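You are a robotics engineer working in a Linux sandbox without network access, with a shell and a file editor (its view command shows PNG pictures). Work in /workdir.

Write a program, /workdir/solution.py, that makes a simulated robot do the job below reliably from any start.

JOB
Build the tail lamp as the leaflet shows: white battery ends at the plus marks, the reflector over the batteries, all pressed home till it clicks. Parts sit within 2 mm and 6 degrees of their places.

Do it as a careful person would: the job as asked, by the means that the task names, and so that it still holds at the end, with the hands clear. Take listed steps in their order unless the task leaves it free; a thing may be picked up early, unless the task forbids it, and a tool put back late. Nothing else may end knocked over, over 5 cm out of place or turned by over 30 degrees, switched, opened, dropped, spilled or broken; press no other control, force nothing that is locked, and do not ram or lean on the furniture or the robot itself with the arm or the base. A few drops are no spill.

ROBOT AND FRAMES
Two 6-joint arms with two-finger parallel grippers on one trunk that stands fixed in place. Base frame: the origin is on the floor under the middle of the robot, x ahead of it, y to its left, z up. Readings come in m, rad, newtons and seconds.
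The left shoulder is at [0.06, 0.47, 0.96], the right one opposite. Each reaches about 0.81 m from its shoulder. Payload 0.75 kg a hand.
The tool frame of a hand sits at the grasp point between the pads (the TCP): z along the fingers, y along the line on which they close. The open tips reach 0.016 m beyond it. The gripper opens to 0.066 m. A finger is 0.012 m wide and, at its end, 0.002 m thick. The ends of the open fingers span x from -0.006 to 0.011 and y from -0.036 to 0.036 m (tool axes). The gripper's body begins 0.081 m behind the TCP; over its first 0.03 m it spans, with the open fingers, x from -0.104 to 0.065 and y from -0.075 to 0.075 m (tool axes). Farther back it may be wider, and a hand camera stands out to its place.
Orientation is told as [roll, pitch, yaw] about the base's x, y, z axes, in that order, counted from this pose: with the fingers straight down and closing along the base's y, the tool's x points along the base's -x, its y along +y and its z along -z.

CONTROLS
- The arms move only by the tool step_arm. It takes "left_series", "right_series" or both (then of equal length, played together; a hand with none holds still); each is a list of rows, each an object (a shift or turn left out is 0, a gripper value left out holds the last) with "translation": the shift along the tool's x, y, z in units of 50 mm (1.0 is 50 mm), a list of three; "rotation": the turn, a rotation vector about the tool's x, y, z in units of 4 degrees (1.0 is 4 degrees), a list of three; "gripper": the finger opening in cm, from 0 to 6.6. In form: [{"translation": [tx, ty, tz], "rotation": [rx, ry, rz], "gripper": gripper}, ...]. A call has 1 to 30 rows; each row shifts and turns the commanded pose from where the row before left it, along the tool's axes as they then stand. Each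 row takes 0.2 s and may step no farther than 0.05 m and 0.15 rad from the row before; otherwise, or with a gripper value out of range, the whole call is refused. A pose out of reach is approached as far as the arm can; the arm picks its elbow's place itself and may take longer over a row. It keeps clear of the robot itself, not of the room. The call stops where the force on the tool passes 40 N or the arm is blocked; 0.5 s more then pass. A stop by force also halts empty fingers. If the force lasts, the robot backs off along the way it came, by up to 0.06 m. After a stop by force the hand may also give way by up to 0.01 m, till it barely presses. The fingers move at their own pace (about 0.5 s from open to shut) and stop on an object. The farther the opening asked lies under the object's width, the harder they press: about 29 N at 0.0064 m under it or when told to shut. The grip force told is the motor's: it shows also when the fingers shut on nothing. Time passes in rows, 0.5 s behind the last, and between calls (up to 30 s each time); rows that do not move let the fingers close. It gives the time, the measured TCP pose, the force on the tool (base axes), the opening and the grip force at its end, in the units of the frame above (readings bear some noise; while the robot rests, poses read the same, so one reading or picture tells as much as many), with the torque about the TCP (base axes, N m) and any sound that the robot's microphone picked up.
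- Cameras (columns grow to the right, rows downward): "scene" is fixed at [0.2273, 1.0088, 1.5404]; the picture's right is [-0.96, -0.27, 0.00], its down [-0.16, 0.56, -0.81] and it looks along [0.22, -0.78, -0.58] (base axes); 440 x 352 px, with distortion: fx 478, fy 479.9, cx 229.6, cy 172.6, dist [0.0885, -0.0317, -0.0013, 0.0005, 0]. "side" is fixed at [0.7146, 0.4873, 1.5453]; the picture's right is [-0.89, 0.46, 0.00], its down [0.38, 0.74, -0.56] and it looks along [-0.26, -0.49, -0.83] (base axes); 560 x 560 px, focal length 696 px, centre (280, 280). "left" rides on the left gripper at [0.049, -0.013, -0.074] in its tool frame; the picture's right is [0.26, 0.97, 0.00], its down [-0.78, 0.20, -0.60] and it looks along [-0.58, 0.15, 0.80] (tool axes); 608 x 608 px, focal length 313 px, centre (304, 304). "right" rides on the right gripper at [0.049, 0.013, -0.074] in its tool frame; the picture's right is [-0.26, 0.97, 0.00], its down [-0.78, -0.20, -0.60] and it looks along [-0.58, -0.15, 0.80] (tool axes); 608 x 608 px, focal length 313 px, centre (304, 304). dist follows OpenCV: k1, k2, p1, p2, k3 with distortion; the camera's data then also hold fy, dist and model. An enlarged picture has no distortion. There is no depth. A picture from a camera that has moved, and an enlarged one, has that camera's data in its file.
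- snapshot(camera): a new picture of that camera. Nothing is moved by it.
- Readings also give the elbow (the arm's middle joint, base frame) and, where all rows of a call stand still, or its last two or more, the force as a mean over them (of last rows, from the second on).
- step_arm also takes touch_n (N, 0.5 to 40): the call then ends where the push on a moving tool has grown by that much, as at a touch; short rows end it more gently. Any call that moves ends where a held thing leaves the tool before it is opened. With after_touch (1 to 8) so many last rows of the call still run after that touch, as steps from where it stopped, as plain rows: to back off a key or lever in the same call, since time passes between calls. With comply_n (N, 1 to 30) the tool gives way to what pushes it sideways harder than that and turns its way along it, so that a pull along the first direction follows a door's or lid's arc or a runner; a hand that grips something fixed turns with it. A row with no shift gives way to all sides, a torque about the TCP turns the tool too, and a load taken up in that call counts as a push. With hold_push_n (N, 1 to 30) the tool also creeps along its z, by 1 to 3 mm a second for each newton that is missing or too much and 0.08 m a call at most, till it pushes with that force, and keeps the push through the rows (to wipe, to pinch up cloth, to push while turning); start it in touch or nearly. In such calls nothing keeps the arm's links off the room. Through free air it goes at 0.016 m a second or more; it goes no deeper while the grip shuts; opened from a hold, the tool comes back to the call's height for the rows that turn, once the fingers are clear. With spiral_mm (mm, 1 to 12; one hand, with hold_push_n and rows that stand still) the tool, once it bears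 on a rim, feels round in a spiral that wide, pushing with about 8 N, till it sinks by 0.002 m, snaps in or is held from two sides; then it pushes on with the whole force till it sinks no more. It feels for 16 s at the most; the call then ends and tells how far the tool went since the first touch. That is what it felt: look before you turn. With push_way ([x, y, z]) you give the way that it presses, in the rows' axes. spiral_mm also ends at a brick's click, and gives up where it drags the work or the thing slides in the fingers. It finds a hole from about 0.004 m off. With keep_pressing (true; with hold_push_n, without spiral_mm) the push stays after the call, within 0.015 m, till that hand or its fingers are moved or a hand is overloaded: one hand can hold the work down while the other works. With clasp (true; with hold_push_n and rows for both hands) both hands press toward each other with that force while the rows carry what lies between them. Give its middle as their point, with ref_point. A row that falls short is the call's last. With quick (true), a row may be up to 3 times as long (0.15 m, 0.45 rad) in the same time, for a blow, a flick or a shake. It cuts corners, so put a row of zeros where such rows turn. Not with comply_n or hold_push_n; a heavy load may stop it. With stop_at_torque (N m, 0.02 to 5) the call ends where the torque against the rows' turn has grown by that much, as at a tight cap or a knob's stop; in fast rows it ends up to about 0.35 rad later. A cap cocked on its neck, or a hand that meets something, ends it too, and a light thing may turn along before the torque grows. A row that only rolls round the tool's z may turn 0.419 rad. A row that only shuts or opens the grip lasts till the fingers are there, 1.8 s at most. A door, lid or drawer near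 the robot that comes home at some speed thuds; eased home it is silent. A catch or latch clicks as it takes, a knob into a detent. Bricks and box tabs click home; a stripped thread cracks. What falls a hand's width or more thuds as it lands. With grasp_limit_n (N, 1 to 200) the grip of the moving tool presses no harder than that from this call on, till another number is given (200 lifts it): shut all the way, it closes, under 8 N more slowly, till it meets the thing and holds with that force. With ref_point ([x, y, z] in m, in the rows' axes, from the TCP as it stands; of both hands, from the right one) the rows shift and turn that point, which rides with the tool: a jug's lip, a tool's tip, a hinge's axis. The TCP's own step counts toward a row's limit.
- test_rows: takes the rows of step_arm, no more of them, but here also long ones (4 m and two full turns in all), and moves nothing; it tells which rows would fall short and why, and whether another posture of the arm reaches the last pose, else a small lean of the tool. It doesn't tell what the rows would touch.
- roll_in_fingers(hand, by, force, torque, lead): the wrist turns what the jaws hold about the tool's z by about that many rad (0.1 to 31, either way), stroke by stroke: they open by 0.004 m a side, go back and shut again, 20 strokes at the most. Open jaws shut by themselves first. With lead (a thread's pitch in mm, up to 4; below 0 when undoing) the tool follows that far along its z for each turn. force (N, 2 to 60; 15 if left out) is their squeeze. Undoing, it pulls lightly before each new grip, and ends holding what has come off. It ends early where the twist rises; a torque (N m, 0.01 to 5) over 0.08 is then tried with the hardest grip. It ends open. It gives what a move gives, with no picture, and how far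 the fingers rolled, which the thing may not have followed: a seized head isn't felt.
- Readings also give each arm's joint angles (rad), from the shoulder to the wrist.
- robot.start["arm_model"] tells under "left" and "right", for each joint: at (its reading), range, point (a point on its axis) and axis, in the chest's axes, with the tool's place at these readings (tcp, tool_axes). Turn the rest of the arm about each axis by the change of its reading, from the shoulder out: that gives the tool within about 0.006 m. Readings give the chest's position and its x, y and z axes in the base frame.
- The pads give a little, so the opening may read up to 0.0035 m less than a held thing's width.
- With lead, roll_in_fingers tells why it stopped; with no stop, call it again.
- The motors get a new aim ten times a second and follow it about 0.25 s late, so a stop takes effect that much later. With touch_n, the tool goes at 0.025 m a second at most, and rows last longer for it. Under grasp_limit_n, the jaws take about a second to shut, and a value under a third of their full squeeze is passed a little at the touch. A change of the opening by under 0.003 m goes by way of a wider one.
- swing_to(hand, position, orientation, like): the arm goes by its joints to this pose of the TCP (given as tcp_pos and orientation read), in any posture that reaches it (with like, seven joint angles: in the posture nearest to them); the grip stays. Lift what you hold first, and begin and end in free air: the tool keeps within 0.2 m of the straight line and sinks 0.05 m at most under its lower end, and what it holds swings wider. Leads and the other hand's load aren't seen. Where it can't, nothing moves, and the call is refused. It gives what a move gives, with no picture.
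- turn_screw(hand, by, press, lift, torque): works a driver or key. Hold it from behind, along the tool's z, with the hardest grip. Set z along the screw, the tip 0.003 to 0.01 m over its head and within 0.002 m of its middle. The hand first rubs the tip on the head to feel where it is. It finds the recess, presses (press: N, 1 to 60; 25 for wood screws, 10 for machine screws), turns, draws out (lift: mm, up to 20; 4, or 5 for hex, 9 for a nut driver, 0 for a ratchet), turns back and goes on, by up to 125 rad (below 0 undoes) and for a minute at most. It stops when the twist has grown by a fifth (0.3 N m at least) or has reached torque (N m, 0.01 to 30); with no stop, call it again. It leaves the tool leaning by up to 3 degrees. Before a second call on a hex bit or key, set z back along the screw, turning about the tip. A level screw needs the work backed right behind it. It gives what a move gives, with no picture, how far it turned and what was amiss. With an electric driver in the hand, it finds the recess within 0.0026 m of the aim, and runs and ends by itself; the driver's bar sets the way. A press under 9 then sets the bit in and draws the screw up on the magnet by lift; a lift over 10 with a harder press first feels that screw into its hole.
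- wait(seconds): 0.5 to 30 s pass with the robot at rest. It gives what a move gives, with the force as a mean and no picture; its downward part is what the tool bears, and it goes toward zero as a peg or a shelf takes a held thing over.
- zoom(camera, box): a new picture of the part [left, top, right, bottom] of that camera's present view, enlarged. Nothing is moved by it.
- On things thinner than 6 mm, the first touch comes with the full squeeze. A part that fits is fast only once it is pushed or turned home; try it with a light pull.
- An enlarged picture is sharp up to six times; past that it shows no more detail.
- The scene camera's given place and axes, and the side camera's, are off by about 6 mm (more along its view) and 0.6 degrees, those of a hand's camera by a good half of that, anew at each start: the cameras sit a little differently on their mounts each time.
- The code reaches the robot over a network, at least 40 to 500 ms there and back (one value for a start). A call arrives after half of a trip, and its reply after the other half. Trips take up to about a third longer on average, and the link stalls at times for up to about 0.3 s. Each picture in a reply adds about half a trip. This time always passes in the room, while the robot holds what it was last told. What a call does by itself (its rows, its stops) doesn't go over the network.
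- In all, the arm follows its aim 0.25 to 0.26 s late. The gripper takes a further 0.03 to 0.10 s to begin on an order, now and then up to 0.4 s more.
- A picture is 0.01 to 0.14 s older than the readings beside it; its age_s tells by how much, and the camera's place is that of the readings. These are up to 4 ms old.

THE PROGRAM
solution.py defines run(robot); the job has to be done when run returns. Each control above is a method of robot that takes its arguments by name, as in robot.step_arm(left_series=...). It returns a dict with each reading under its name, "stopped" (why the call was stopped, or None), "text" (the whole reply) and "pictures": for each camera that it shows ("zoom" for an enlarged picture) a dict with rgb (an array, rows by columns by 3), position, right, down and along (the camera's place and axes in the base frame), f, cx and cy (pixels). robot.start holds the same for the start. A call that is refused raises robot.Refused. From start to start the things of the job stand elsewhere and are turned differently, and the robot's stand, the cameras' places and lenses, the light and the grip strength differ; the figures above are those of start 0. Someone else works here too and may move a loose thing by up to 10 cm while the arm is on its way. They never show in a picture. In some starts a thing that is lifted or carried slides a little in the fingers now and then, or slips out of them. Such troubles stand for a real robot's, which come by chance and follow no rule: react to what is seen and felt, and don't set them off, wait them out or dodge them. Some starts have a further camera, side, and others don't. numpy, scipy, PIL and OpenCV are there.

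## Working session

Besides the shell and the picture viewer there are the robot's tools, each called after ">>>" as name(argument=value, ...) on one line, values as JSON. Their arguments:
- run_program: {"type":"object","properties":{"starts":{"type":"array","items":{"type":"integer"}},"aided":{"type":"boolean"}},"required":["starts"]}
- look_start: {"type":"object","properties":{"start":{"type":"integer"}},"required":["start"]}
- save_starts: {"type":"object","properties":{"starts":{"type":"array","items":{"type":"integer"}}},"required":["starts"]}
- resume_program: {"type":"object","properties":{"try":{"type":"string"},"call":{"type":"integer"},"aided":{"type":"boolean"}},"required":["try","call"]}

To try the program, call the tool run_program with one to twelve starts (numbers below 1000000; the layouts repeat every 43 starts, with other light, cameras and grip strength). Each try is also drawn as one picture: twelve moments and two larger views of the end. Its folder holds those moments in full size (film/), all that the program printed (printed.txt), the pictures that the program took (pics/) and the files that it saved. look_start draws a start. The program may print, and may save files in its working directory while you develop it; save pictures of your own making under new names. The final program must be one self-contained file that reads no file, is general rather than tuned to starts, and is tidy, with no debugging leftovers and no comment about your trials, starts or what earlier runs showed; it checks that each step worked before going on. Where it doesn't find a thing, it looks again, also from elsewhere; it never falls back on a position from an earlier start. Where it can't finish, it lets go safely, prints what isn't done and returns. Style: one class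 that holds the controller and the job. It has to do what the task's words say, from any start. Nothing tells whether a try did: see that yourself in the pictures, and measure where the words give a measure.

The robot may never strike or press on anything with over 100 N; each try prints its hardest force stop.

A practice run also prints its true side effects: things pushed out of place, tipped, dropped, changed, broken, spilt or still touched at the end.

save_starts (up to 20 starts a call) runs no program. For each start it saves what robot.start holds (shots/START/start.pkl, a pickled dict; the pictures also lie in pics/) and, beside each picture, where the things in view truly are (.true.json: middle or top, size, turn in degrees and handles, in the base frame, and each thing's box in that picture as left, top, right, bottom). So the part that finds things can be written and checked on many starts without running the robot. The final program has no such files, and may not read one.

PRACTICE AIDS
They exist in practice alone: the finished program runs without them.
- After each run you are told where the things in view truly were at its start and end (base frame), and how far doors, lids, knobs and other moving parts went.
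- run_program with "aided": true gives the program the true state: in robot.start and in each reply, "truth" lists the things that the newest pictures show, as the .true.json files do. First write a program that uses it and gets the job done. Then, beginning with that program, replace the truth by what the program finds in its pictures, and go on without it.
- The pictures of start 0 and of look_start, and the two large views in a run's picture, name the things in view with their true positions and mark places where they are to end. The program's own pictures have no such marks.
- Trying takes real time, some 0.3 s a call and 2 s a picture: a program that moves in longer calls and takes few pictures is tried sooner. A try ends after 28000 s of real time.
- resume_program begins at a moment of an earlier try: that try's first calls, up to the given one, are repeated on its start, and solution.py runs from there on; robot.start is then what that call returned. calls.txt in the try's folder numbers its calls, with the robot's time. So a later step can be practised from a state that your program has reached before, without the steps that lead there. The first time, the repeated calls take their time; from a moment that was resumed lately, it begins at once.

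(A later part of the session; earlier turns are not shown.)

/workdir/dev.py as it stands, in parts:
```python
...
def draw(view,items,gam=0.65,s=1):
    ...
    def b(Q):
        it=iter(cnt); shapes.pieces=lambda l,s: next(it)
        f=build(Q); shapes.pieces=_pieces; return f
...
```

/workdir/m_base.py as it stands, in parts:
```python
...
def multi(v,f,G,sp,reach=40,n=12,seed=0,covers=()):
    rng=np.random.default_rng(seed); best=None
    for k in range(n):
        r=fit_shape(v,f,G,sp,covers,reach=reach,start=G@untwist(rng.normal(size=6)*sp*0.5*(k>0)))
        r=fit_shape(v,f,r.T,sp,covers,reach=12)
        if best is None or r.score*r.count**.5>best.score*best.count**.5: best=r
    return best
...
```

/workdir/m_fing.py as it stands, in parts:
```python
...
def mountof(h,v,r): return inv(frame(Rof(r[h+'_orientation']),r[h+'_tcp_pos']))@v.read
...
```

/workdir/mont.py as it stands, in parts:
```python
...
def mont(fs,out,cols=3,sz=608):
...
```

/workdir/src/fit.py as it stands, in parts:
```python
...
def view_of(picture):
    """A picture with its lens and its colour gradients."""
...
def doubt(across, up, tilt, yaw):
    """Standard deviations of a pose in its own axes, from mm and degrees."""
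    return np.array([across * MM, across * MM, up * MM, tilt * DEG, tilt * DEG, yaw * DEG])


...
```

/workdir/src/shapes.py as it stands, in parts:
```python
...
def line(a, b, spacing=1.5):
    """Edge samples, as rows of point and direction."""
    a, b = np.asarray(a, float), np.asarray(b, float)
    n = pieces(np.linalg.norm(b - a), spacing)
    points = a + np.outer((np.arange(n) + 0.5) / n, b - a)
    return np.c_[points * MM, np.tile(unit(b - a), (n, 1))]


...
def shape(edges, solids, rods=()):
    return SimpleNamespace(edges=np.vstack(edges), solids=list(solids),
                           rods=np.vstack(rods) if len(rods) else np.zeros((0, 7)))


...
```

```bash
cd /workdir; cat dev.py kin.py m_parts.py m_base.py kerr.py m_fing.py mont.py; cat solution.py
```

```text
import sys; sys.path.insert(0,'/workdir/src')
import pickle, shapes
from fit import *
from mont import mont
from scipy.optimize import least_squares
np.set_printoptions(precision=2,suppress=True,linewidth=200)
def draw(view,items,gam=0.65,s=1):
    im=(255*(view.rgb[...,::-1]/255.)**gam).astype('uint8')
    im=cv2.resize(im,None,fx=s,fy=s,interpolation=cv2.INTER_CUBIC)
    cols=[(0,255,0),(255,0,255),(255,255,0),(0,255,255),(255,0,0)]
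    for k,it in enumerate(items):
        rows,_=visible_edges(view,it[0],it[1],it[2] if len(it)>2 else ())
        for u in project(view,carry(it[1],rows[:,:3])):
            u=(u+.5)*s-.5
            cv2.circle(im,(int(u[0]*16),int(u[1]*16)),12,cols[k%5],-1,cv2.LINE_AA,4)
    return im
def truthT(t):
    return pose(t['centre'][0],t['centre'][1],t['foot_top_z'][0],t['yaw']*DEG)
def allrows(form,T):
    eye=inv(T)[:3,3]; rows=[form.edges]
    if len(form.rods):
        middle, axis, radius = form.rods[:, :3], form.rods[:, 3:6], form.rods[:, 6:]
        out = eye - middle
        out -= axis * (out * axis).sum(1, keepdims=True)
        sine = np.minimum(radius / np.linalg.norm(out, axis=1, keepdims=True), 1)
        for side in (1, -1):
            way = unit(out) * sine + side * np.cross(axis, unit(out)) * np.sqrt(1 - sine ** 2)
            rows.append(np.c_[middle + radius * way, axis])
    return np.vstack(rows)
_pieces=shapes.pieces
def frozen(build,P):
    cnt=[]
    def rec(l,s): cnt.append(_pieces(l,s)); return cnt[-1]
    shapes.pieces=rec; build(P); shapes.pieces=_pieces
    def b(Q):
        it=iter(cnt); shapes.pieces=lambda l,s: next(it)
        f=build(Q); shapes.pieces=_pieces; return f
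    return b
def fitparams(build,P,free,views,Ts,widths=(3,2,1.5,1,1,0.8,0.7,0.7),covers=None,fixT=False):
    P=dict(P); Ts=list(Ts)
    for w in widths:
      for rep in range(2):
        b=frozen(build,P); f0=b(P); fs=[b({**P,k:P[k]+0.01}) for k in free]
        n=len(free); H=np.zeros((n+6*len(views),)*2); g=np.zeros(len(H))
        for i,(v,T) in enumerate(zip(views,Ts)):
            rows,keep=visible_edges(v,f0,T,covers[i] if covers else ())
            px,nn,mv=edge_geometry(v,rows,T)
            off,st=edge_peaks(v,px,nn,int(3*w+2))
            Jp=np.array([((allrows(f,T)[keep,:3]-rows[:,:3])*mv[:,:3]).sum(1)/0.01 for f in fs]).T
            A=np.zeros((len(rows),len(H))); A[:,:n]=Jp; A[:,n+6*i:n+6*i+6]=mv
            W=st*np.exp(-.5*(off/w)**2); W/=W.sum(1,keepdims=True)+.25
            H+=(A*W.sum(1)[:,None]).T@A; g+=A.T@(W*off).sum(1)
        H[np.arange(n),np.arange(n)]+=3
        H[np.arange(n,len(H)),np.arange(n,len(H))]+=1e12 if fixT else 10
        d=np.linalg.solve(H,g)
        for k,x in zip(free,d): P[k]+=x
        Ts=[T@untwist(d[n+6*i:n+6*i+6]) for i,T in enumerate(Ts)]
    sd=np.sqrt(np.diag(np.linalg.inv(H)))
    print(', '.join(f'{k}={P[k]:.2f}({s:.2f})' for k,s in zip(free,sd)))
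    return P,Ts
import numpy as np
from scipy.spatial.transform import Rotation as Rot
R0=np.diag([-1.,1,-1])
def Rof(o): return Rot.from_euler('xyz',o).as_matrix()@R0
def oof(R): return Rot.from_matrix(R@R0).as_euler('xyz')
J=[0,1,3,4,5,6]
class Kin:
    def __init__(s,m,chest):
        s.at=np.array(m['at'])[J]; s.pt=np.array(m['point'])[J]+chest; ax=np.array(m['axis'])[J]; s.ax=ax/np.linalg.norm(ax,axis=1)[:,None]
        s.tcp=np.array(m['tcp'])+chest; s.R=Rot.from_matrix(np.array(m['tool_axes']).T).as_matrix()
    def fk(s,q,jac=False):
        R=np.eye(3); t=np.zeros(3); A=[];P=[]
        for j in range(6):
            A.append(R@s.ax[j]); P.append(R@s.pt[j]+t)
            Q=Rot.from_rotvec(s.ax[j]*(q[j]-s.at[j])).as_matrix()
            t=t+R@(s.pt[j]-Q@s.pt[j]); R=R@Q
        p=R@s.tcp+t; Rr=R@s.R
        if not jac: return p,Rr
        A=np.array(A);P=np.array(P)
        return p,Rr,np.vstack([np.cross(A,p-P).T,A.T])
    def ik(s,p,R,q):
        q=np.array(q,float)
        for i in range(30):
            a,B,Jm=s.fk(q,True)
            e=np.r_[p-a,Rot.from_matrix(R@B.T).as_rotvec()]
            q+=np.linalg.solve(Jm,e)
            if np.abs(e).max()<1e-8: break
        return q
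from dev import *
from m_base import multi,V
import sys
def circuit(P):
    g=SimpleNamespace(**P); pl=outline(g.hx,g.hy,g.r)
    E=[loop(pl,0,1),loop(pl,g.h,1)]; S=[prism(pl,0,g.h)]; Rd=[]
    for s in(1,-1): E+=[loop(disc(g.hr,g.px,s*g.py,12),g.h),loop(disc(g.rr,g.px,s*g.py,16),g.h)]
    c=outline(g.cw,g.cl,x=g.cx); E+=[loop(c,g.h,1),loop(c,g.cz,1)]; S.append(prism(c,0,g.cz))
    for s in(-1,0,1):
        Rd.append(rod([g.lx,s*g.ly,g.h],[g.lx,s*g.ly,g.lz],g.lr)); E.append(loop(disc(g.lr,g.lx,s*g.ly,12),g.h)); S.append(prism(disc(g.lr-.2,g.lx,s*g.ly,8),0,9.5))
    return shape(E,S,Rd)
Pc=dict(hx=19,hy=19,r=2,h=1.6,px=-13,py=13,hr=2.1,rr=3.3,cx=-13,cw=3.5,cl=5,cz=3.2,lx=7,ly=11.5,lr=2.5,lz=7.5)
def reflector(P):
    g=SimpleNamespace(**P); pl=outline(g.hx,g.hy,g.r)
    return shape([loop(pl,0,1),loop(pl,g.h,1)],[prism(pl,0,g.h)])
Pr=dict(hx=26,hy=22,r=3,h=7)
def seal(P):
    g=SimpleNamespace(**P); o=outline(g.hx,g.hy,g.r); i=outline(g.ix,g.iy,g.ir)
    return shape([loop(o,0),loop(o,g.h),loop(i,0),loop(i,g.h)],fence((g.hx,g.hy),(g.ix,g.iy),0,g.h))
Ps=dict(hx=58,hy=29,r=5,h=2,ix=54.6,iy=25.6,ir=2)
def mirror(P):
    g=SimpleNamespace(**P); o=outline(g.hx,g.hy)
    E=[loop(o,0,1),loop(o,g.h,1),posts(o,0,g.h)]+[loop(disc(g.r,g.x,s*g.y,24),g.h) for s in(-1,0,1)]
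    return shape(E,[prism(o,0,g.h)])
Pm=dict(hx=11,hy=18.5,h=10,r=5,x=0,y=11.5)
def lens(P):
    g=SimpleNamespace(**P); o=outline(g.hx,g.hy,g.r)
    fo=outline(g.ox,g.oy,g.orr,x=g.x); fi=outline(g.ix,g.iy,g.ir,x=g.x)
    return shape([loop(o,0),loop(o,g.h),loop(fo,g.h),loop(fo,g.fz),loop(fi,g.h),loop(fi,g.fz)],[prism(o,0,g.h)]+fence((g.ox,g.oy),(g.ix,g.iy),g.h,g.fz,g.x))
Pl=dict(hx=58,hy=29,r=5,h=24,fz=26,x=-26,ox=28.6,oy=24.6,orr=3,ix=26.6,iy=22.6,ir=1.5)
def battery(P):
    g=SimpleNamespace(**P); T=pose(pitch=90*DEG)
    f=shape([loop(disc(g.r,count=32),z) for z in(g.x0,g.xb,g.x1)],[prism(disc(g.r-.05,count=16),g.x0,g.x1)],[rod([0,0,g.x0],[0,0,g.x1],g.r)])
    n=shape([loop(disc(g.nr,count=12),g.x2)],[prism(disc(g.nr,count=8),g.x1,g.x2)])
    return moved(joined([f,n]),T)
Pb=dict(r=7,x0=-25,xb=9,x1=24,x2=25,nr=2.5)
Tb=pickle.load(open('Tb2.pkl','rb'))[1]
# camera-side correction seen on the base
v=view_of(V[0][3]); 
Cs=[twist(inv(view_of(d[3]).read)@truthT(d[2])@inv(T)) for d,T in zip(V,Tb)]
C=untwist(np.mean(Cs,0))
jobs=dict(circuit=(circuit,Pc,[13,17,21,25],('hx','hy')),reflector=(reflector,Pr,[14,18,22,26],('hx',)),seal=(seal,Ps,[15,19,23,27],('hx',)),mirror=(mirror,Pm,[16,20,24,28],('hy',)),lens=(lens,Pl,[33,34,35],('hx',)),battery=(battery,Pb,[29,30,31,32],('x0','x2')))
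if __name__=='__main__':
  print(np.array(Cs)/[MM,MM,MM,DEG,DEG,DEG])
  ims=[]
  for name in sys.argv[1:]:
    build,P,idx,fix=jobs[name]; views=[view_of(V[i][3]) for i in idx]; f=build(P); Ts=[]
    for v,i in zip(views,idx):
        W=truthT(V[i][2])
        if name=='battery': W[2,3]=.757
        G=inv(v.read@(C if V[i][0]=='left' else np.eye(4)))@W
        r=multi(v,f,G,doubt(8,6,2,3),reach=100,n=16); Ts.append(r.T); print(name,round(r.score,2),r.count,twist(inv(G)@r.T)/[MM,MM,MM,DEG,DEG,DEG])
    P2,Ts=fitparams(build,P,[k for k in P if k not in fix],views,Ts,widths=(2,2,1.5,1.5,1,0.8,0.7))
    ims+=[draw(v,[(build(P2),T)]) for v,T in zip(views,Ts)]
  mont(ims,'v/a.png',4,480)
from dev import *
import rect
V=rect.V
def base(P):
    g=SimpleNamespace(**P); E=[];S=[];Rd=[]
    pl=outline(g.hx,g.hy,g.r); E+=[loop(pl,0),loop(pl,g.h)]; S.append(prism(pl,0,g.h))
    wo=outline(g.wx,g.wy,g.wr); wi=outline(g.ix,g.iy)
    E+=[loop(wo,g.h),loop(wo,g.wz),loop(wi,g.wz),loop(wi,g.fz)]; S+=fence((g.wx,g.wy),(g.ix,g.iy),0,g.wz)
    for s in(1,-1):
        r=outline((g.r1-g.r0)/2,g.rw,x=(g.r0+g.r1)/2,y=s*g.ry); E+=[loop(r,g.rz),loop(r,g.fz)]; S.append(prism(r,0,g.rz))
        Rd.append(rod([g.px,s*g.py,g.rz],[g.px,s*g.py,g.pz-2],g.pr)); E.append(loop(disc(g.ptr,g.px,s*g.py,8),g.pz))
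        for x in(g.c0,g.c1):
            c=outline(g.ct,g.cw,x=x,y=s*g.cy); E+=[loop(c,g.cz),posts(c,g.fz,g.cz)]; S.append(prism(c,0,g.cz))
        for x in(g.k0,g.k1):
            c=outline(g.kl,g.ki,x=x,y=s*g.cy); E+=[loop(c,g.sz)]; S.append(prism(c,0,g.sz))
            for t in(1,-1):
                c=outline(g.kl,(g.ko-g.ki)/2,x=x,y=s*g.cy+t*(g.ko+g.ki)/2); E+=[loop(c,g.kz),posts(c,g.fz,g.kz)]; S.append(prism(c,0,g.kz))
        y=s*g.ty
        for a,b in [((g.plx-2.1,y+.4),(g.plx-.6,y+.4)),((g.plx-2.1,y-.4),(g.plx-.6,y-.4)),((g.plx+2.1,y+.4),(g.plx+.6,y+.4)),((g.plx+2.1,y-.4),(g.plx+.6,y-.4)),
                    ((g.plx+.4,y+2.1),(g.plx+.4,y+.6)),((g.plx-.4,y+2.1),(g.plx-.4,y+.6)),((g.plx+.4,y-2.1),(g.plx+.4,y-.6)),((g.plx-.4,y-2.1),(g.plx-.4,y-.6))]:
            E.append(line([*a,g.tz],[*b,g.tz]))
        E.append(loop(outline(g.mw,g.mh,x=g.mx,y=y+g.my),g.tz))
        for x in (g.a0,g.a1):
            for t in (1,-1):
                E.append(line([x+t*g.aw,y+g.ab,g.tz],[x+t*g.at,y+g.ah,g.tz],1.0))
    return shape(E,S,Rd)
P=dict(hx=58,hy=29,r=5,h=4,wx=54.5,wy=25.5,wr=2,ix=51.7,iy=22.7,wz=10,fz=4,r0=12,r1=46,rw=3,ry=13,rz=10,px=16,py=13,pz=16,pr=1.6,ptr=.9,
 c0=-50.8,c1=2.8,ct=.8,cw=5,cy=13,cz=18,k0=-42,k1=-6,kl=3,ki=7.4,ko=9.4,sz=6,kz=13,ty=13,plx=-12.7,tz=4,mx=-35.5,my=-.3,mw=1.2,mh=.55,a0=-27.3,a1=-21.8,aw=2.8,at=.7,ab=-2.7,ah=2.9)
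def multi(v,f,G,sp,reach=40,n=12,seed=0,covers=()):
    rng=np.random.default_rng(seed); best=None
    for k in range(n):
        r=fit_shape(v,f,G,sp,covers,reach=reach,start=G@untwist(rng.normal(size=6)*sp*0.5*(k>0)))
        r=fit_shape(v,f,r.T,sp,covers,reach=12)
        if best is None or r.score*r.count**.5>best.score*best.count**.5: best=r
    return best
if __name__=='__main__':
    views=[view_of(v[3]) for v in V[:13]]; f=base(P); Ts=[]
    import time
    for v,d in zip(views,V):
        t0=time.time()
        G=inv(v.read)@truthT(d[2]); r=multi(v,f,G,doubt(8,6,2,3),reach=60)
        print(r.score,r.count,twist(inv(G)@r.T)/[MM,MM,MM,DEG,DEG,DEG],time.time()-t0); Ts.append(r.T)
    pickle.dump(Ts,open('Tb.pkl','wb'))
    mont([draw(v,[(f,T)]) for v,T in zip(views,Ts)][:12],'v/a.png',4,450)
from m_parts import *
from kin import *
Pc.update(r=1.5,hr=2,rr=3.4,cx=-12.5,cz=3.3,lx=6); Pr.update(r=2); Ps.update(ix=54.27,iy=25.27,ir=1.8); Pm.update(r=5.15)
import os
if not os.path.exists('Tall.pkl'):
    out={i:T for i,T in enumerate(Tb)}
    for name in('circuit','reflector','seal','mirror'):
        build,P,idx,fix=jobs[name]; f=build(P)
        for i in idx:
            v=view_of(V[i][3]); G=inv(v.read@C)@truthT(V[i][2]); out[i]=multi(v,f,G,doubt(8,6,2,3),reach=100,n=16).T
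    pickle.dump(out,open('Tall.pkl','wb'))
Tall=pickle.load(open('Tall.pkl','rb'))
s=pickle.load(open('shots/16/start.pkl','rb'))
K=Kin(s['arm_model']['left'],np.array([0,0,.96]))
v0=view_of(s['pictures']['left']); M=inv(frame(Rof(s['left_orientation']),s['left_tcp_pos']))@v0.read
names=sorted(set(V[i][1] for i in Tall))
Q={}
for i in Tall:
    A=view_of(V[i][3]).read@inv(M); Q[i]=K.ik(A[:3,3],A[:3,:3],np.array(V[i][4]['left_joint angles'])[J])
def grav(q):
    p,R,Jm=K.fk(q,True); return Jm
def res(x,mode):
    out=[]
    for i,T in Tall.items():
        q=Q[i]; dq=x[:6].copy()
        if mode:
            a=q[1]+.197; b=q[1]+q[2]; Jm=grav(q)
            dq+=x[27:33]*Jm[2]
        p,R=K.fk(q+dq); k=names.index(V[i][1]); o=x[12+3*k:15+3*k]
        W=truthT(V[i][2])@pose(o[0],o[1],0,o[2])
        out.append(twist(inv(W)@frame(R,p)@M@untwist(x[6:12])@T))
    return np.array(out)
sc=np.array([MM]*3+[DEG]*3)
for mode in(0,1):
    pr=np.r_[[.05]*6,[.003]*3,[.006]*3,[.0004,.0004,.006]*5,[.1]*6]
    r=least_squares(lambda x:np.r_[(res(x,mode)/sc/[1,1,1,.3,.3,.3]).ravel(),x/pr],np.zeros(33),x_scale=pr)
    print('dq deg',r.x[:6]/DEG,'mount',r.x[6:12]/sc,'flex',r.x[27:]/DEG); e=res(r.x,mode)/sc; print('rms',e.std(0))
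    if mode:
      for i,a in zip(Tall,e): print(i,a,Q[i])
from dev import *
from kin import Rof
F=pickle.load(open('runs/007_start16/views.pkl','rb'))
def mountof(h,v,r): return inv(frame(Rof(r[h+'_orientation']),r[h+'_tcp_pos']))@v.read
if __name__=='__main__':
    h,_,p,r=F[0]; v=view_of(p); M=mountof(h,v,r); print(M*[1,1,1,1000])
    M=M@untwist(np.r_[np.array([-1.56,-.22,-2.71])*MM,np.array([.36,.05,.11])*DEG])
    for name,u,y in [('LA',(209,220),-33),('LB',(207,250),-33),('RA',(411,268),33),('RB',(397,292),33),('Lback',(72,512),-33),('Rback',(450,545),33),('Lapex',(183,265),-33),('Rapex',(421,316),33),('Lfront',(85,280),-33),('Rfront',(555,376),33),('Lhole',(52,515),-33),('Rhole',(478,552),33),('Lh2',(40,348),-33),('Rh2',(525,424),33),('Lend',(45,545),-33),('Lc',(0,265),-33)]:
        d=M[:3,:3]@np.r_[(np.array(u)-v.centre)/v.f,1]; t=(y*MM-M[1,3])/d[1]; print(name,(M[:3,3]+t*d)/MM)
import cv2,numpy as np,sys
def mont(fs,out,cols=3,sz=608):
    ims=[]
    for f in fs:
        im=cv2.imread(f) if isinstance(f,str) else f
        h,w=im.shape[:2]; s=sz/max(h,w)
        im=cv2.resize(im,(int(w*s),int(h*s)),interpolation=cv2.INTER_AREA if s<1 else cv2.INTER_CUBIC)
        c=np.zeros((sz,sz,3),np.uint8); c[:im.shape[0],:im.shape[1]]=im
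        if isinstance(f,str): cv2.putText(c,f.split('/')[-1][:-4],(4,16),0,0.55,(0,255,255),1)
        ims.append(c)
    while len(ims)%cols: ims.append(ims[0]*0)
    cv2.imwrite(out,np.vstack([np.hstack(ims[i:i+cols]) for i in range(0,len(ims),cols)]))
if __name__=='__main__':
    mont(sys.argv[4:],sys.argv[1],int(sys.argv[2]),int(sys.argv[3]))
import numpy as np, cv2, pickle
from scipy.spatial.transform import Rotation as Rot
R0=np.diag([-1.,1,-1])
def Rof(o): return Rot.from_euler('xyz',o).as_matrix()@R0
def oof(R): return Rot.from_matrix(R@R0).as_euler('xyz')
def run(robot):
    out=[]
    strip=lambda r:{k:v for k,v in r.items() if k not in('pictures','truth','text')}
    robot.swing_to(hand='right',position=[0.25,-0.3,1.0],orientation=[0,0,0])
    robot.swing_to(hand='left',position=[0.33,0.33,0.9],orientation=[0,0.5,0])
    robot.swing_to(hand='right',position=[0.33,-0.15,0.9],orientation=[0,0.5,0])
    for g in (6.6,4.4,2.2,0):
        r=robot.step_arm(left_series=[{'gripper':g}],right_series=[{'gripper':g}])
        r=robot.wait(seconds=0.5)
        print(r['left_width'],r['right_width'],r['left_grasp_force'])
        for h in('left','right'):
            out.append((h,'full',robot.snapshot(camera=h)['pictures'][h],strip(r)))
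            out.append((h,'zoom',robot.zoom(camera=h,box=[154,130,454,430])['pictures']['zoom'],strip(r)))
    robot.step_arm(left_series=[{'gripper':3}],right_series=[{'gripper':6.6}])
    robot.swing_to(hand='right',position=[0.33,-0.13,0.9],orientation=list(oof(Rot.from_euler('ZY',[90,-60],degrees=True).as_matrix()@R0)))
    for yaw in(0,-1.57,-0.8):
        r=robot.swing_to(hand='left',position=[0.33,0.05,0.9],orientation=[0,0,yaw])
        r=robot.wait(seconds=0.5)
        p=robot.snapshot(camera='right')['pictures']['right']
        d=np.array(r['left_tcp_pos'])+[0,0,0.025]-p['position']; u=304+313*np.array([d@p['right'],d@p['down']])/(d@p['along']); u=np.clip(u,90,518)
        out.append(('x','zoom',robot.zoom(camera='right',box=[int(u[0]-90),int(u[1]-90),int(u[0]+90),int(u[1]+90)])['pictures']['zoom'],strip(r)))
    pickle.dump(out,open('views.pkl','wb'))
```

View /workdir/start0/pics/000_side.png

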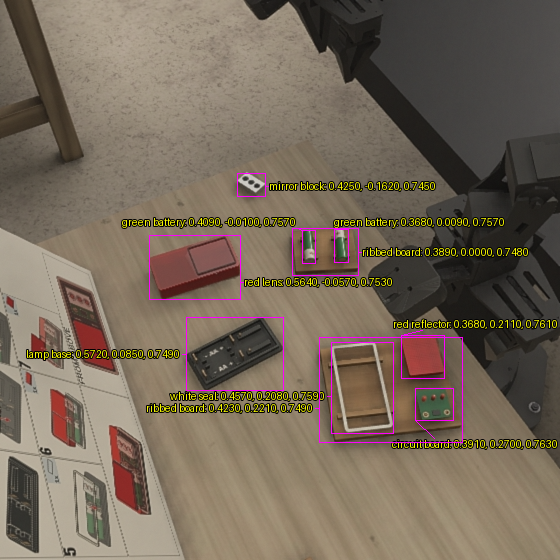

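```bash
cd /workdir; python3 - <<'E'
import pickle,cv2,numpy as np
from mont import mont
F=pickle.load(open('runs/007_start16/views.pkl','rb'))
ims=[(255*(f[2]['rgb'][...,::-1]/255.)**.6).astype('uint8') for f in F]
mont([ims[i] for i in (0,4,8,12,1,5,9,13,16,17,18)],'v/a.png',4,480)
print(F[0][3])
E
cat shots/0/pics/000_side.true.json; ls runs/003_start11 runs/003_start11/pics
```

```text
{'stopped': None, 'clock': 7.5, 'left_tcp_pos': [0.3283, 0.3299, 0.8921], 'left_orientation': [0.01, 0.518, 0.005], 'left_force': [6.0, -2.3, -1.9], 'left_mean force': [6.41, -3.2, -2.29], 'left_wrist_torque': [0.04, -0.1, 0.05], 'left_width': 0.0659, 'left_grasp_force': 0.1, 'left_joint angles': [0.368, 0.291, 0.0, 1.861, 0.173, 1.484, 0.311], 'left_elbow': [0.1933, 0.4184, 1.2289], 'right_tcp_pos': [0.3256, -0.1519, 0.8931], 'right_orientation': [-0.017, 0.509, -0.009], 'right_force': [-6.4, -5.1, 0.0], 'right_mean force': [-6.68, -5.21, 0.48], 'right_wrist_torque': [-0.02, -0.1, -0.08], 'right_width': 0.066, 'right_grasp_force': 0.1, 'right_joint angles': [0.723, 0.552, 0.0, 1.419, 0.319, 1.578, 0.661], 'right_elbow': [0.2141, -0.3328, 1.1849], 'chest position': [0.0001, -0.0001, 0.96], 'chest axes': [[1.0, 0.0, 0.0], [0.0, 1.0, 0.0], [0.0, 0.0, 1.0]]}
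{"time_s": 0.0, "things": [{"name": "lamp base", "centre": [0.572, 0.085, 0.749], "size": [0.116, 0.058, 0.018], "yaw": -177.0, "tilt": 0, "foot_top_z": [0.74, 0.758], "box": [186, 317, 283, 390]}, {"name": "mirror block", "centre": [0.425, -0.162, 0.745], "size": [0.022, 0.037, 0.01], "yaw": -157.0, "tilt": 0, "foot_top_z": [0.74, 0.75], "box": [237, 173, 265, 196]}, {"name": "white seal", "centre": [0.457, 0.208, 0.759], "size": [0.116, 0.058, 0.002], "yaw": -111.0, "tilt": 0, "foot_top_z": [0.758, 0.76], "box": [331, 342, 393, 433]}, {"name": "green battery", "centre": [0.368, 0.009, 0.757], "size": [0.05, 0.014, 0.014], "yaw": -114.0, "tilt": 5, "foot_top_z": [0.749, 0.765], "box": [334, 229, 348, 262]}, {"name": "green battery", "centre": [0.409, -0.01, 0.757], "size": [0.05, 0.014, 0.014], "yaw": 66.0, "tilt": 5, "foot_top_z": [0.749, 0.765], "box": [302, 230, 315, 263]}, {"name": "circuit board", "centre": [0.391, 0.27, 0.763], "size": [0.038, 0.038, 0.01], "yaw": -111.0, "tilt": 0, "foot_top_z": [0.758, 0.768], "box": [415, 388, 453, 420]}, {"name": "red lens", "centre": [0.564, -0.057, 0.753], "size": [0.116, 0.058, 0.026], "yaw": -6.0, "tilt": 0, "foot_top_z": [0.74, 0.766], "box": [149, 235, 240, 299]}, {"name": "red reflector", "centre": [0.368, 0.211, 0.761], "size": [0.052, 0.044, 0.007], "yaw": -111.0, "tilt": 0, "foot_top_z": [0.758, 0.765], "box": [401, 335, 444, 378]}, {"name": "ribbed board", "centre": [0.423, 0.221, 0.749], "size": [0.124, 0.156, 0.018], "yaw": -111.0, "tilt": 0, "foot_top_z": [0.74, 0.758], "box": [319, 337, 462, 442]}, {"name": "ribbed board", "centre": [0.389, 0.0, 0.748], "size": [0.072, 0.088, 0.016], "yaw": -114.0, "tilt": 0, "foot_top_z": [0.74, 0.756], "box": [292, 228, 358, 275]}, {"name": "dome nut", "centre": [0.626, 0.383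, 0.756], "size": [0.011, 0.013, 0.013], "yaw": -90.0, "tilt": 0, "foot_top_z": [0.75, 0.763]}, {"name": "dome nut", "centre": [0.626, 0.447, 0.756], "size": [0.011, 0.013, 0.013], "yaw": -90.0, "tilt": 0, "foot_top_z": [0.75, 0.763]}, {"name": "pedal end plate", "centre": [0.676, 0.415, 0.759], "size": [0.086, 0.029, 0.002], "yaw": -90.0, "tilt": 0, "foot_top_z": [0.758, 0.76]}, {"name": "amber reflector", "centre": [0.73, 0.383, 0.78], "size": [0.003, 0.016, 0.061], "yaw": 0.0, "tilt": 0, "foot_top_z": [0.75, 0.811]}, {"name": "peg board", "centre": [0.708, 0.415, 0.752], "size": [0.124, 0.2, 0.024], "yaw": -90.0, "tilt": 0, "foot_top_z": [0.74, 0.764]}, {"name": "dust cap", "centre": [0.598, 0.57, 0.75], "size": [0.025, 0.025, 0.02], "yaw": -90.0, "tilt": 0, "foot_top_z": [0.74, 0.76]}]}runs/003_start11:
calls.txt
film
film.png
pics
printed.txt
solution.py

runs/003_start11/pics:
000_left.json
000_left.png
000_right.json
000_right.png
000_scene.json
000_scene.png
000_side.json
000_side.png
004_left.json
004_left.png
005_zoom.json
005_zoom.png
006_zoom.json
006_zoom.png
007_zoom.json
007_zoom.png
008_zoom.json
008_zoom.png
009_zoom.json
009_zoom.png
010_zoom.json
010_zoom.png
```

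View /workdir/v/a.png

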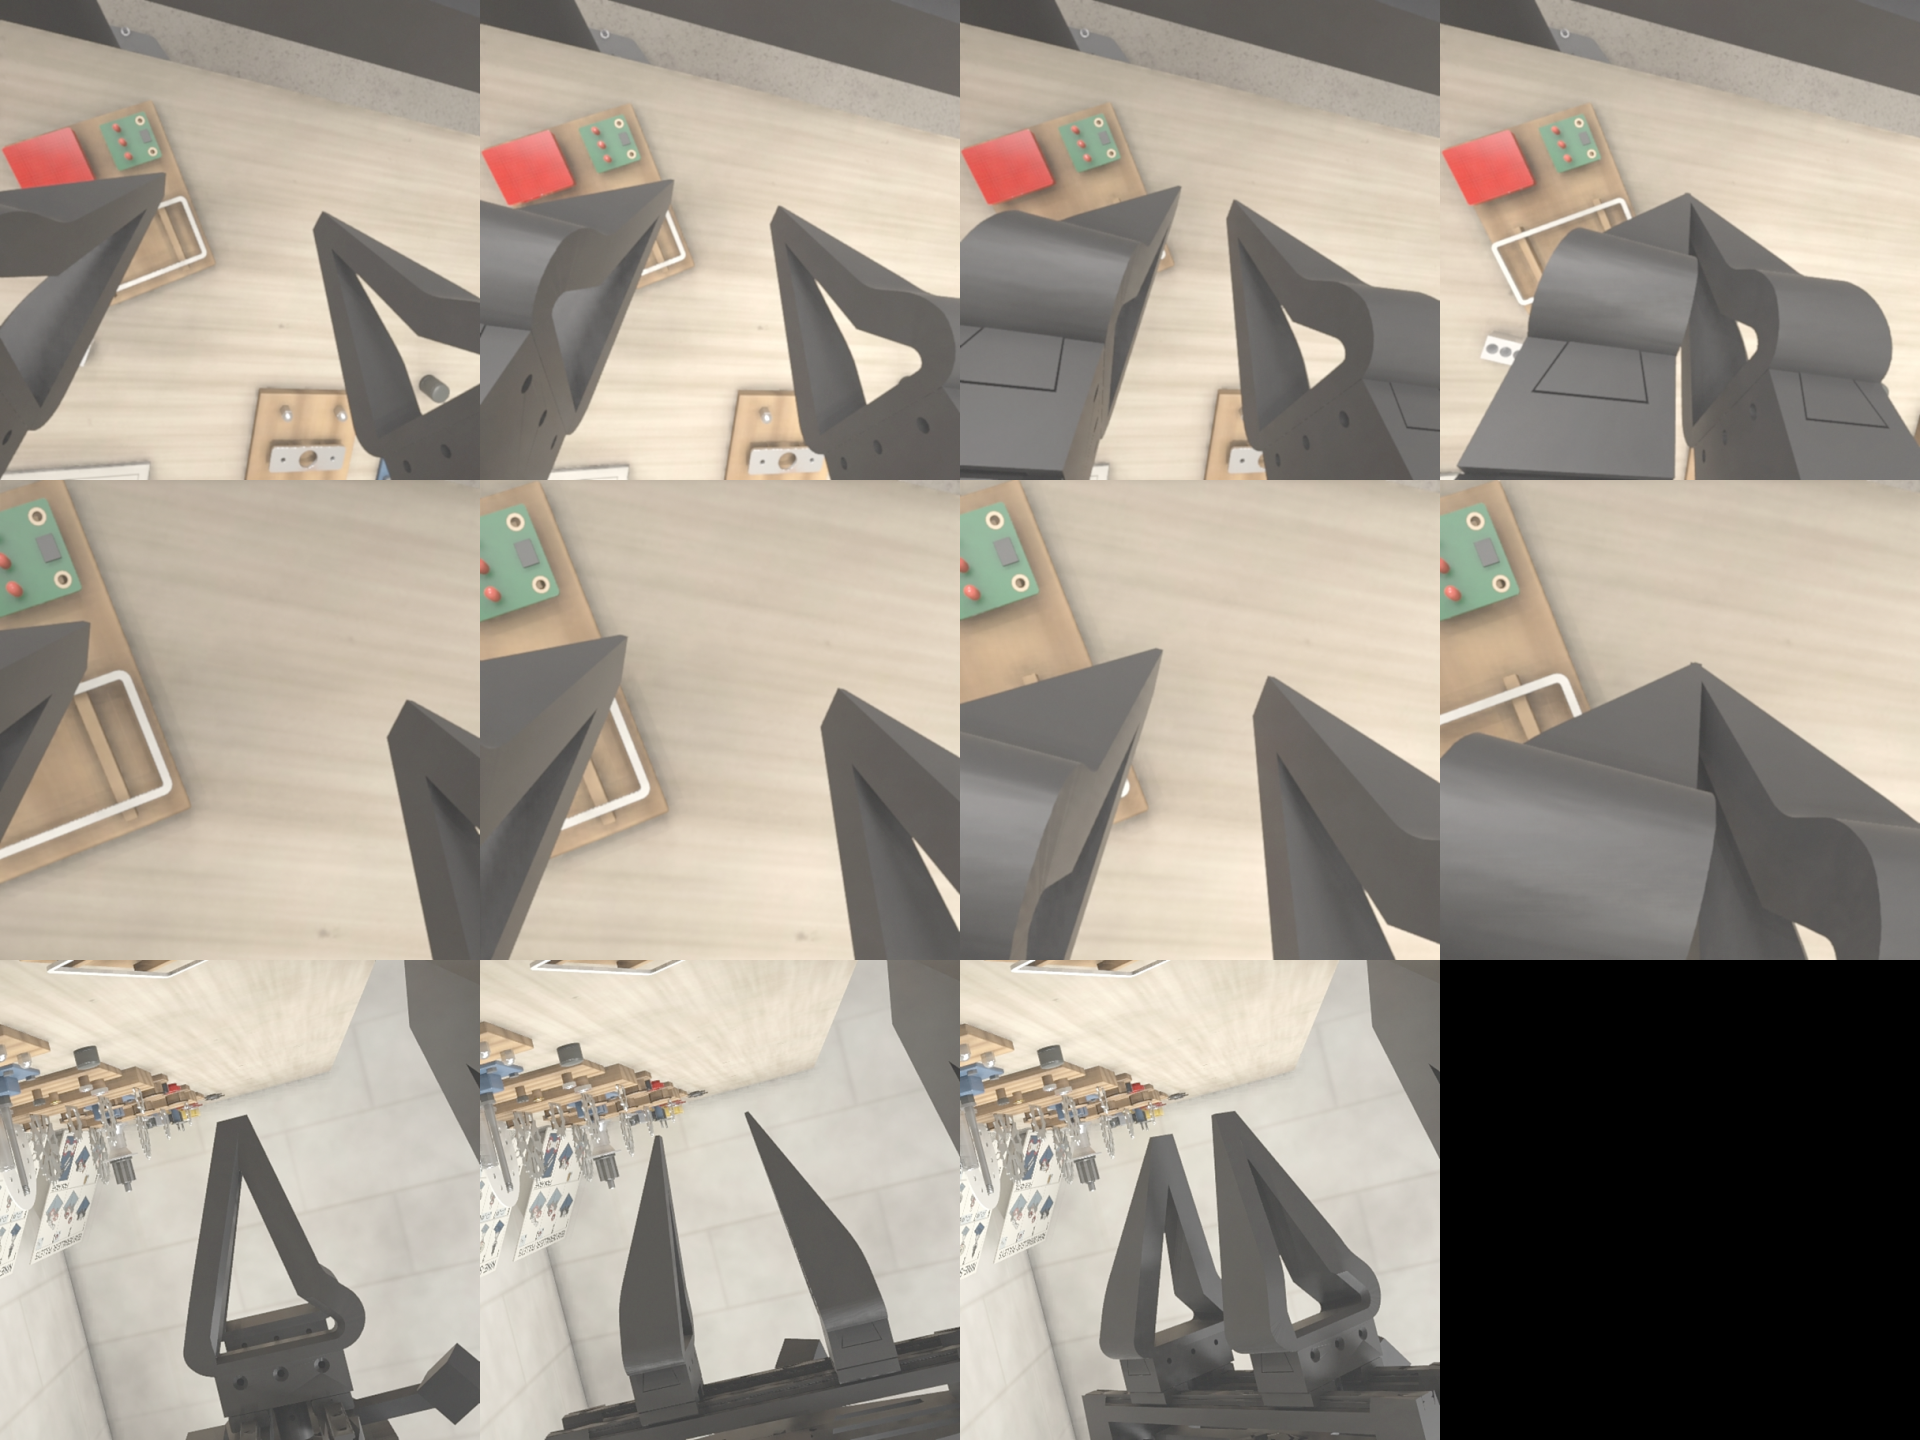

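```bash
cd /workdir; cat > m_fing2.py <<'E'
from m_fing import *
# triangulate hand-picked corners from the change of opening (left camera, zoom pictures)
def tri(pts,s):
    A=[];b=[]
    for k,u in pts:
        h,_,p,r=F[4*k+1]; v=view_of(p); M=mountof(h,v,r); w=r['left_width']
        d=unit(M[:3,:3]@np.r_[(np.array(u)*608/480-v.centre)/v.f,1]); o=M[:3,3]-[0,s*w/2,0]
        P=np.eye(3)-np.outer(d,d); A.append(P); b.append(P@o)
    return np.linalg.lstsq(np.vstack(A),np.concatenate(b),rcond=None)[0]/MM
print('RA',tri([(0,(407,220)),(1,(357,209)),(2,(310,197))],1))
print('RB',tri([(0,(388,258)),(1,(341,247)),(2,(293,236))],1))
print('RW',tri([(0,(427,297)),(1,(373,286)),(2,(318,273))],1))
print('LA',tri([(0,(89,142)),(1,(146,156)),(2,(202,170))],-1))
print([f[3]['left_width'] for f in F[:16:4]],[f[3]['right_width'] for f in F[:16:4]])
s=pickle.load(open('shots/16/start.pkl','rb'))
for h in('left','right'):
    print(h,s['arm_model'][h]); print(mountof(h,view_of(s['pictures'][h]),s)*[1,1,1,1000])
print(s['text'][:3000]); print({k:(v if k!='rgb' else v.shape) for k,v in s['pictures']['scene'].items()})
E
python3 m_fing2.py
```

```text
RA [ 4.64  2.56 20.6 ]
RB [-3.87  1.57 17.94]
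RW [-0.86  3.92  1.23]
LA [ 5.72  1.46 18.48]
[0.0659, 0.0442, 0.0219, 0.0] [0.066, 0.0439, 0.0221, 0.0]
left {'at': [0.3817, 0.29409, 0.0, 1.45368, -0.00087, 1.41633, 0.37926], 'range': [[-3.05433, 3.05433], [-1.81514, 1.22173], [0.0, 0.0], [0.03491, 3.10669], [-3.05433, 3.05433], [-1.8326, 2.19911], [-3.05433, 3.05433]], 'point': [[0.06, 0.47, -0.048], [0.06, 0.47, 0.0], [0.06, 0.47, 0.0], [0.1936, 0.4164, 0.2699], [0.3763, 0.3431, 0.2347], [0.4677, 0.3064, 0.2171], [0.4655, 0.3074, 0.1124]], 'axis': [[0.0, 0.0, -1.0], [0.3724, 0.9281, 0.0], [0.0, 0.0, 0.0], [0.3724, 0.9281, 0.0], [-0.9136, 0.3666, 0.1759], [0.3726, 0.928, 0.0009], [0.0204, -0.0091, 0.9998]], 'slides': [False, False, False, False, False, False, False], 'tcp': [0.4637, 0.3082, 0.0174], 'tool_axes': [[-0.9998, 0.0017, 0.0196], [0.0019, 1.0, 0.0091], [-0.0196, 0.0091, -0.9998]]}
[[   0.26   -0.78   -0.58   48.37]
 [   0.97    0.21    0.15  -13.14]
 [  -0.     -0.6     0.8   -73.22]
 [   0.      0.      0.   1000.  ]]
right {'at': [0.94178, 0.45605, 0.0, 1.20026, 0.0014, 1.50779, 0.9341], 'range': [[-3.05433, 3.05433], [-1.81514, 1.22173], [0.0, 0.0], [0.03491, 3.10669], [-3.05433, 3.05433], [-1.8326, 2.19911], [-3.05433, 3.05433]], 'point': [[0.06, -0.47, -0.0481], [0.06, -0.47, 0.0], [0.06, -0.47, 0.0], [0.1692, -0.3199, 0.2431], [0.2865, -0.1588, 0.226], [0.3451, -0.0783, 0.2175], [0.3436, -0.0801, 0.1128]], 'axis': [[0.0, 0.0, 1.0], [-0.8086, 0.5884, 0.0], [0.0, 0.0, 0.0], [-0.8086, 0.5884, 0.0], [0.5863, 0.8056, -0.0854], [-0.8085, 0.5885, 0.0013], [-0.0144, -0.0174, -0.9997]], 'slides': [False, False, False, False, False, False, False], 'tcp': [0.3423, -0.0817, 0.0178], 'tool_axes': [[-0.9999, -0.0066, 0.0137], [-0.0068, 0.9998, -0.0173], [-0.0136, -0.0174, -0.9998]]}
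[[  -0.25   -0.78   -0.58   49.26]
 [   0.97   -0.2    -0.15   12.76]
 [  -0.     -0.6     0.8   -75.05]
 [   0.      0.      0.   1000.  ]]
clock: 0.0
left_tcp_pos: [0.4637, 0.3083, 0.9774]
left_orientation: [0.009, 0.019, -0.002]
left_force: [0.1, 0.4, 0.4]
left_wrist_torque: [0.03, -0.01, -0.03]
left_width: 0.0659
left_grasp_force: 0.2
left_joint angles: [0.382, 0.293, 0.0, 1.454, 0.0, 1.415, 0.379]
left_elbow: [0.1945, 0.4156, 1.2296]
right_tcp_pos: [0.3424, -0.0817, 0.9778]
right_orientation: [-0.017, 0.014, 0.007]
right_force: [0.9, 0.0, 0.1]
right_wrist_torque: [0.02, 0.0, 0.0]
right_width: 0.066
right_grasp_force: 0.1
right_joint angles: [0.942, 0.456, 0.0, 1.201, 0.002, 1.508, 0.934]
right_elbow: [0.1683, -0.321, 1.2051]
chest position: [0.0001, -0.0001, 0.96]
chest axes: [[1.0, 0.0, 0.0], [0.0, 1.0, 0.0], [0.0, 0.0, 1.0]]
{'position': array([ 0.05, -0.32,  1.51]), 'right': array([ 0.81, -0.58,  0.  ]), 'down': array([-0.45, -0.63, -0.64]), 'along': array([ 0.37,  0.52, -0.77]), 'f': 453.5, 'cx': 229.6, 'cy': 172.6, 'fy': 455.3, 'dist': array([ 0.09, -0.03, -0.  ,  0.  ,  0.  ]), 'model': 'radial', 'age_s': 0.11, 'rgb': (352, 440, 3)}
```

```bash
cd /workdir; cat > m_fing3.py <<'E'
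from m_fing import *
from m_base import multi
import shapes
def fingers(P,w):
    g=SimpleNamespace(**P); E=[]
    for s in(1,-1):
        def pt(x,z,t=0): return [x,s*(w/2+g.u+g.k*(15-z)/40+g.j*x/10+t),z]
        A,B,W=pt(g.ax,g.az),pt(g.bx,g.bz),pt(g.wx,g.wz)
        E+=[line(A,B,.5),line(A,pt(g.fx,-20),1),line(B,pt(g.kx,-45),1),line(W,pt(g.wfx,-20),1),line(W,pt(g.wbx,-45),1),line(pt(g.ox,g.az,g.t0),pt(g.ofx,-15,g.t1),1)]
    return shape(E,[])
P=dict(u=.3,k=1.5,j=0,ax=8.2,az=15,bx=-2.4,bz=15.7,wx=3,wz=-4,fx=17,kx=-15,wfx=8,wbx=-7.5,ox=8.2,t0=1.2,ofx=15.5,t1=11)
if __name__=='__main__':
    ims=[]
    for h in('left','right'):
        for k in(0,1):
            _,_,p,r=F[4*k+(0 if h=='left' else 2)]; v=view_of(p); M=mountof(h,v,r); f=fingers(P,r[h+'_width']/MM)
            o=multi(v,f,inv(M),doubt(3,3,.4,.4),reach=20); print(o.score,twist(M@o.T)/[MM,MM,MM,DEG,DEG,DEG])
            ims.append(draw(v,[(f,o.T)],s=2))
    mont(ims,'v/a.png',2,900)
E
python3 m_fing3.py
```

```text
0.49644513825313896 [-2.99  1.24  3.86 -1.24  1.07 -0.74]
0.4515234780297436 [-2.18  0.95  1.82 -0.43  0.7  -0.54]
0.5581841328531308 [-0.23 -0.74  6.87  1.09  1.57  0.02]
0.49616686438495194 [ 0.44 -0.69  4.41  1.42  0.37  0.02]
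```

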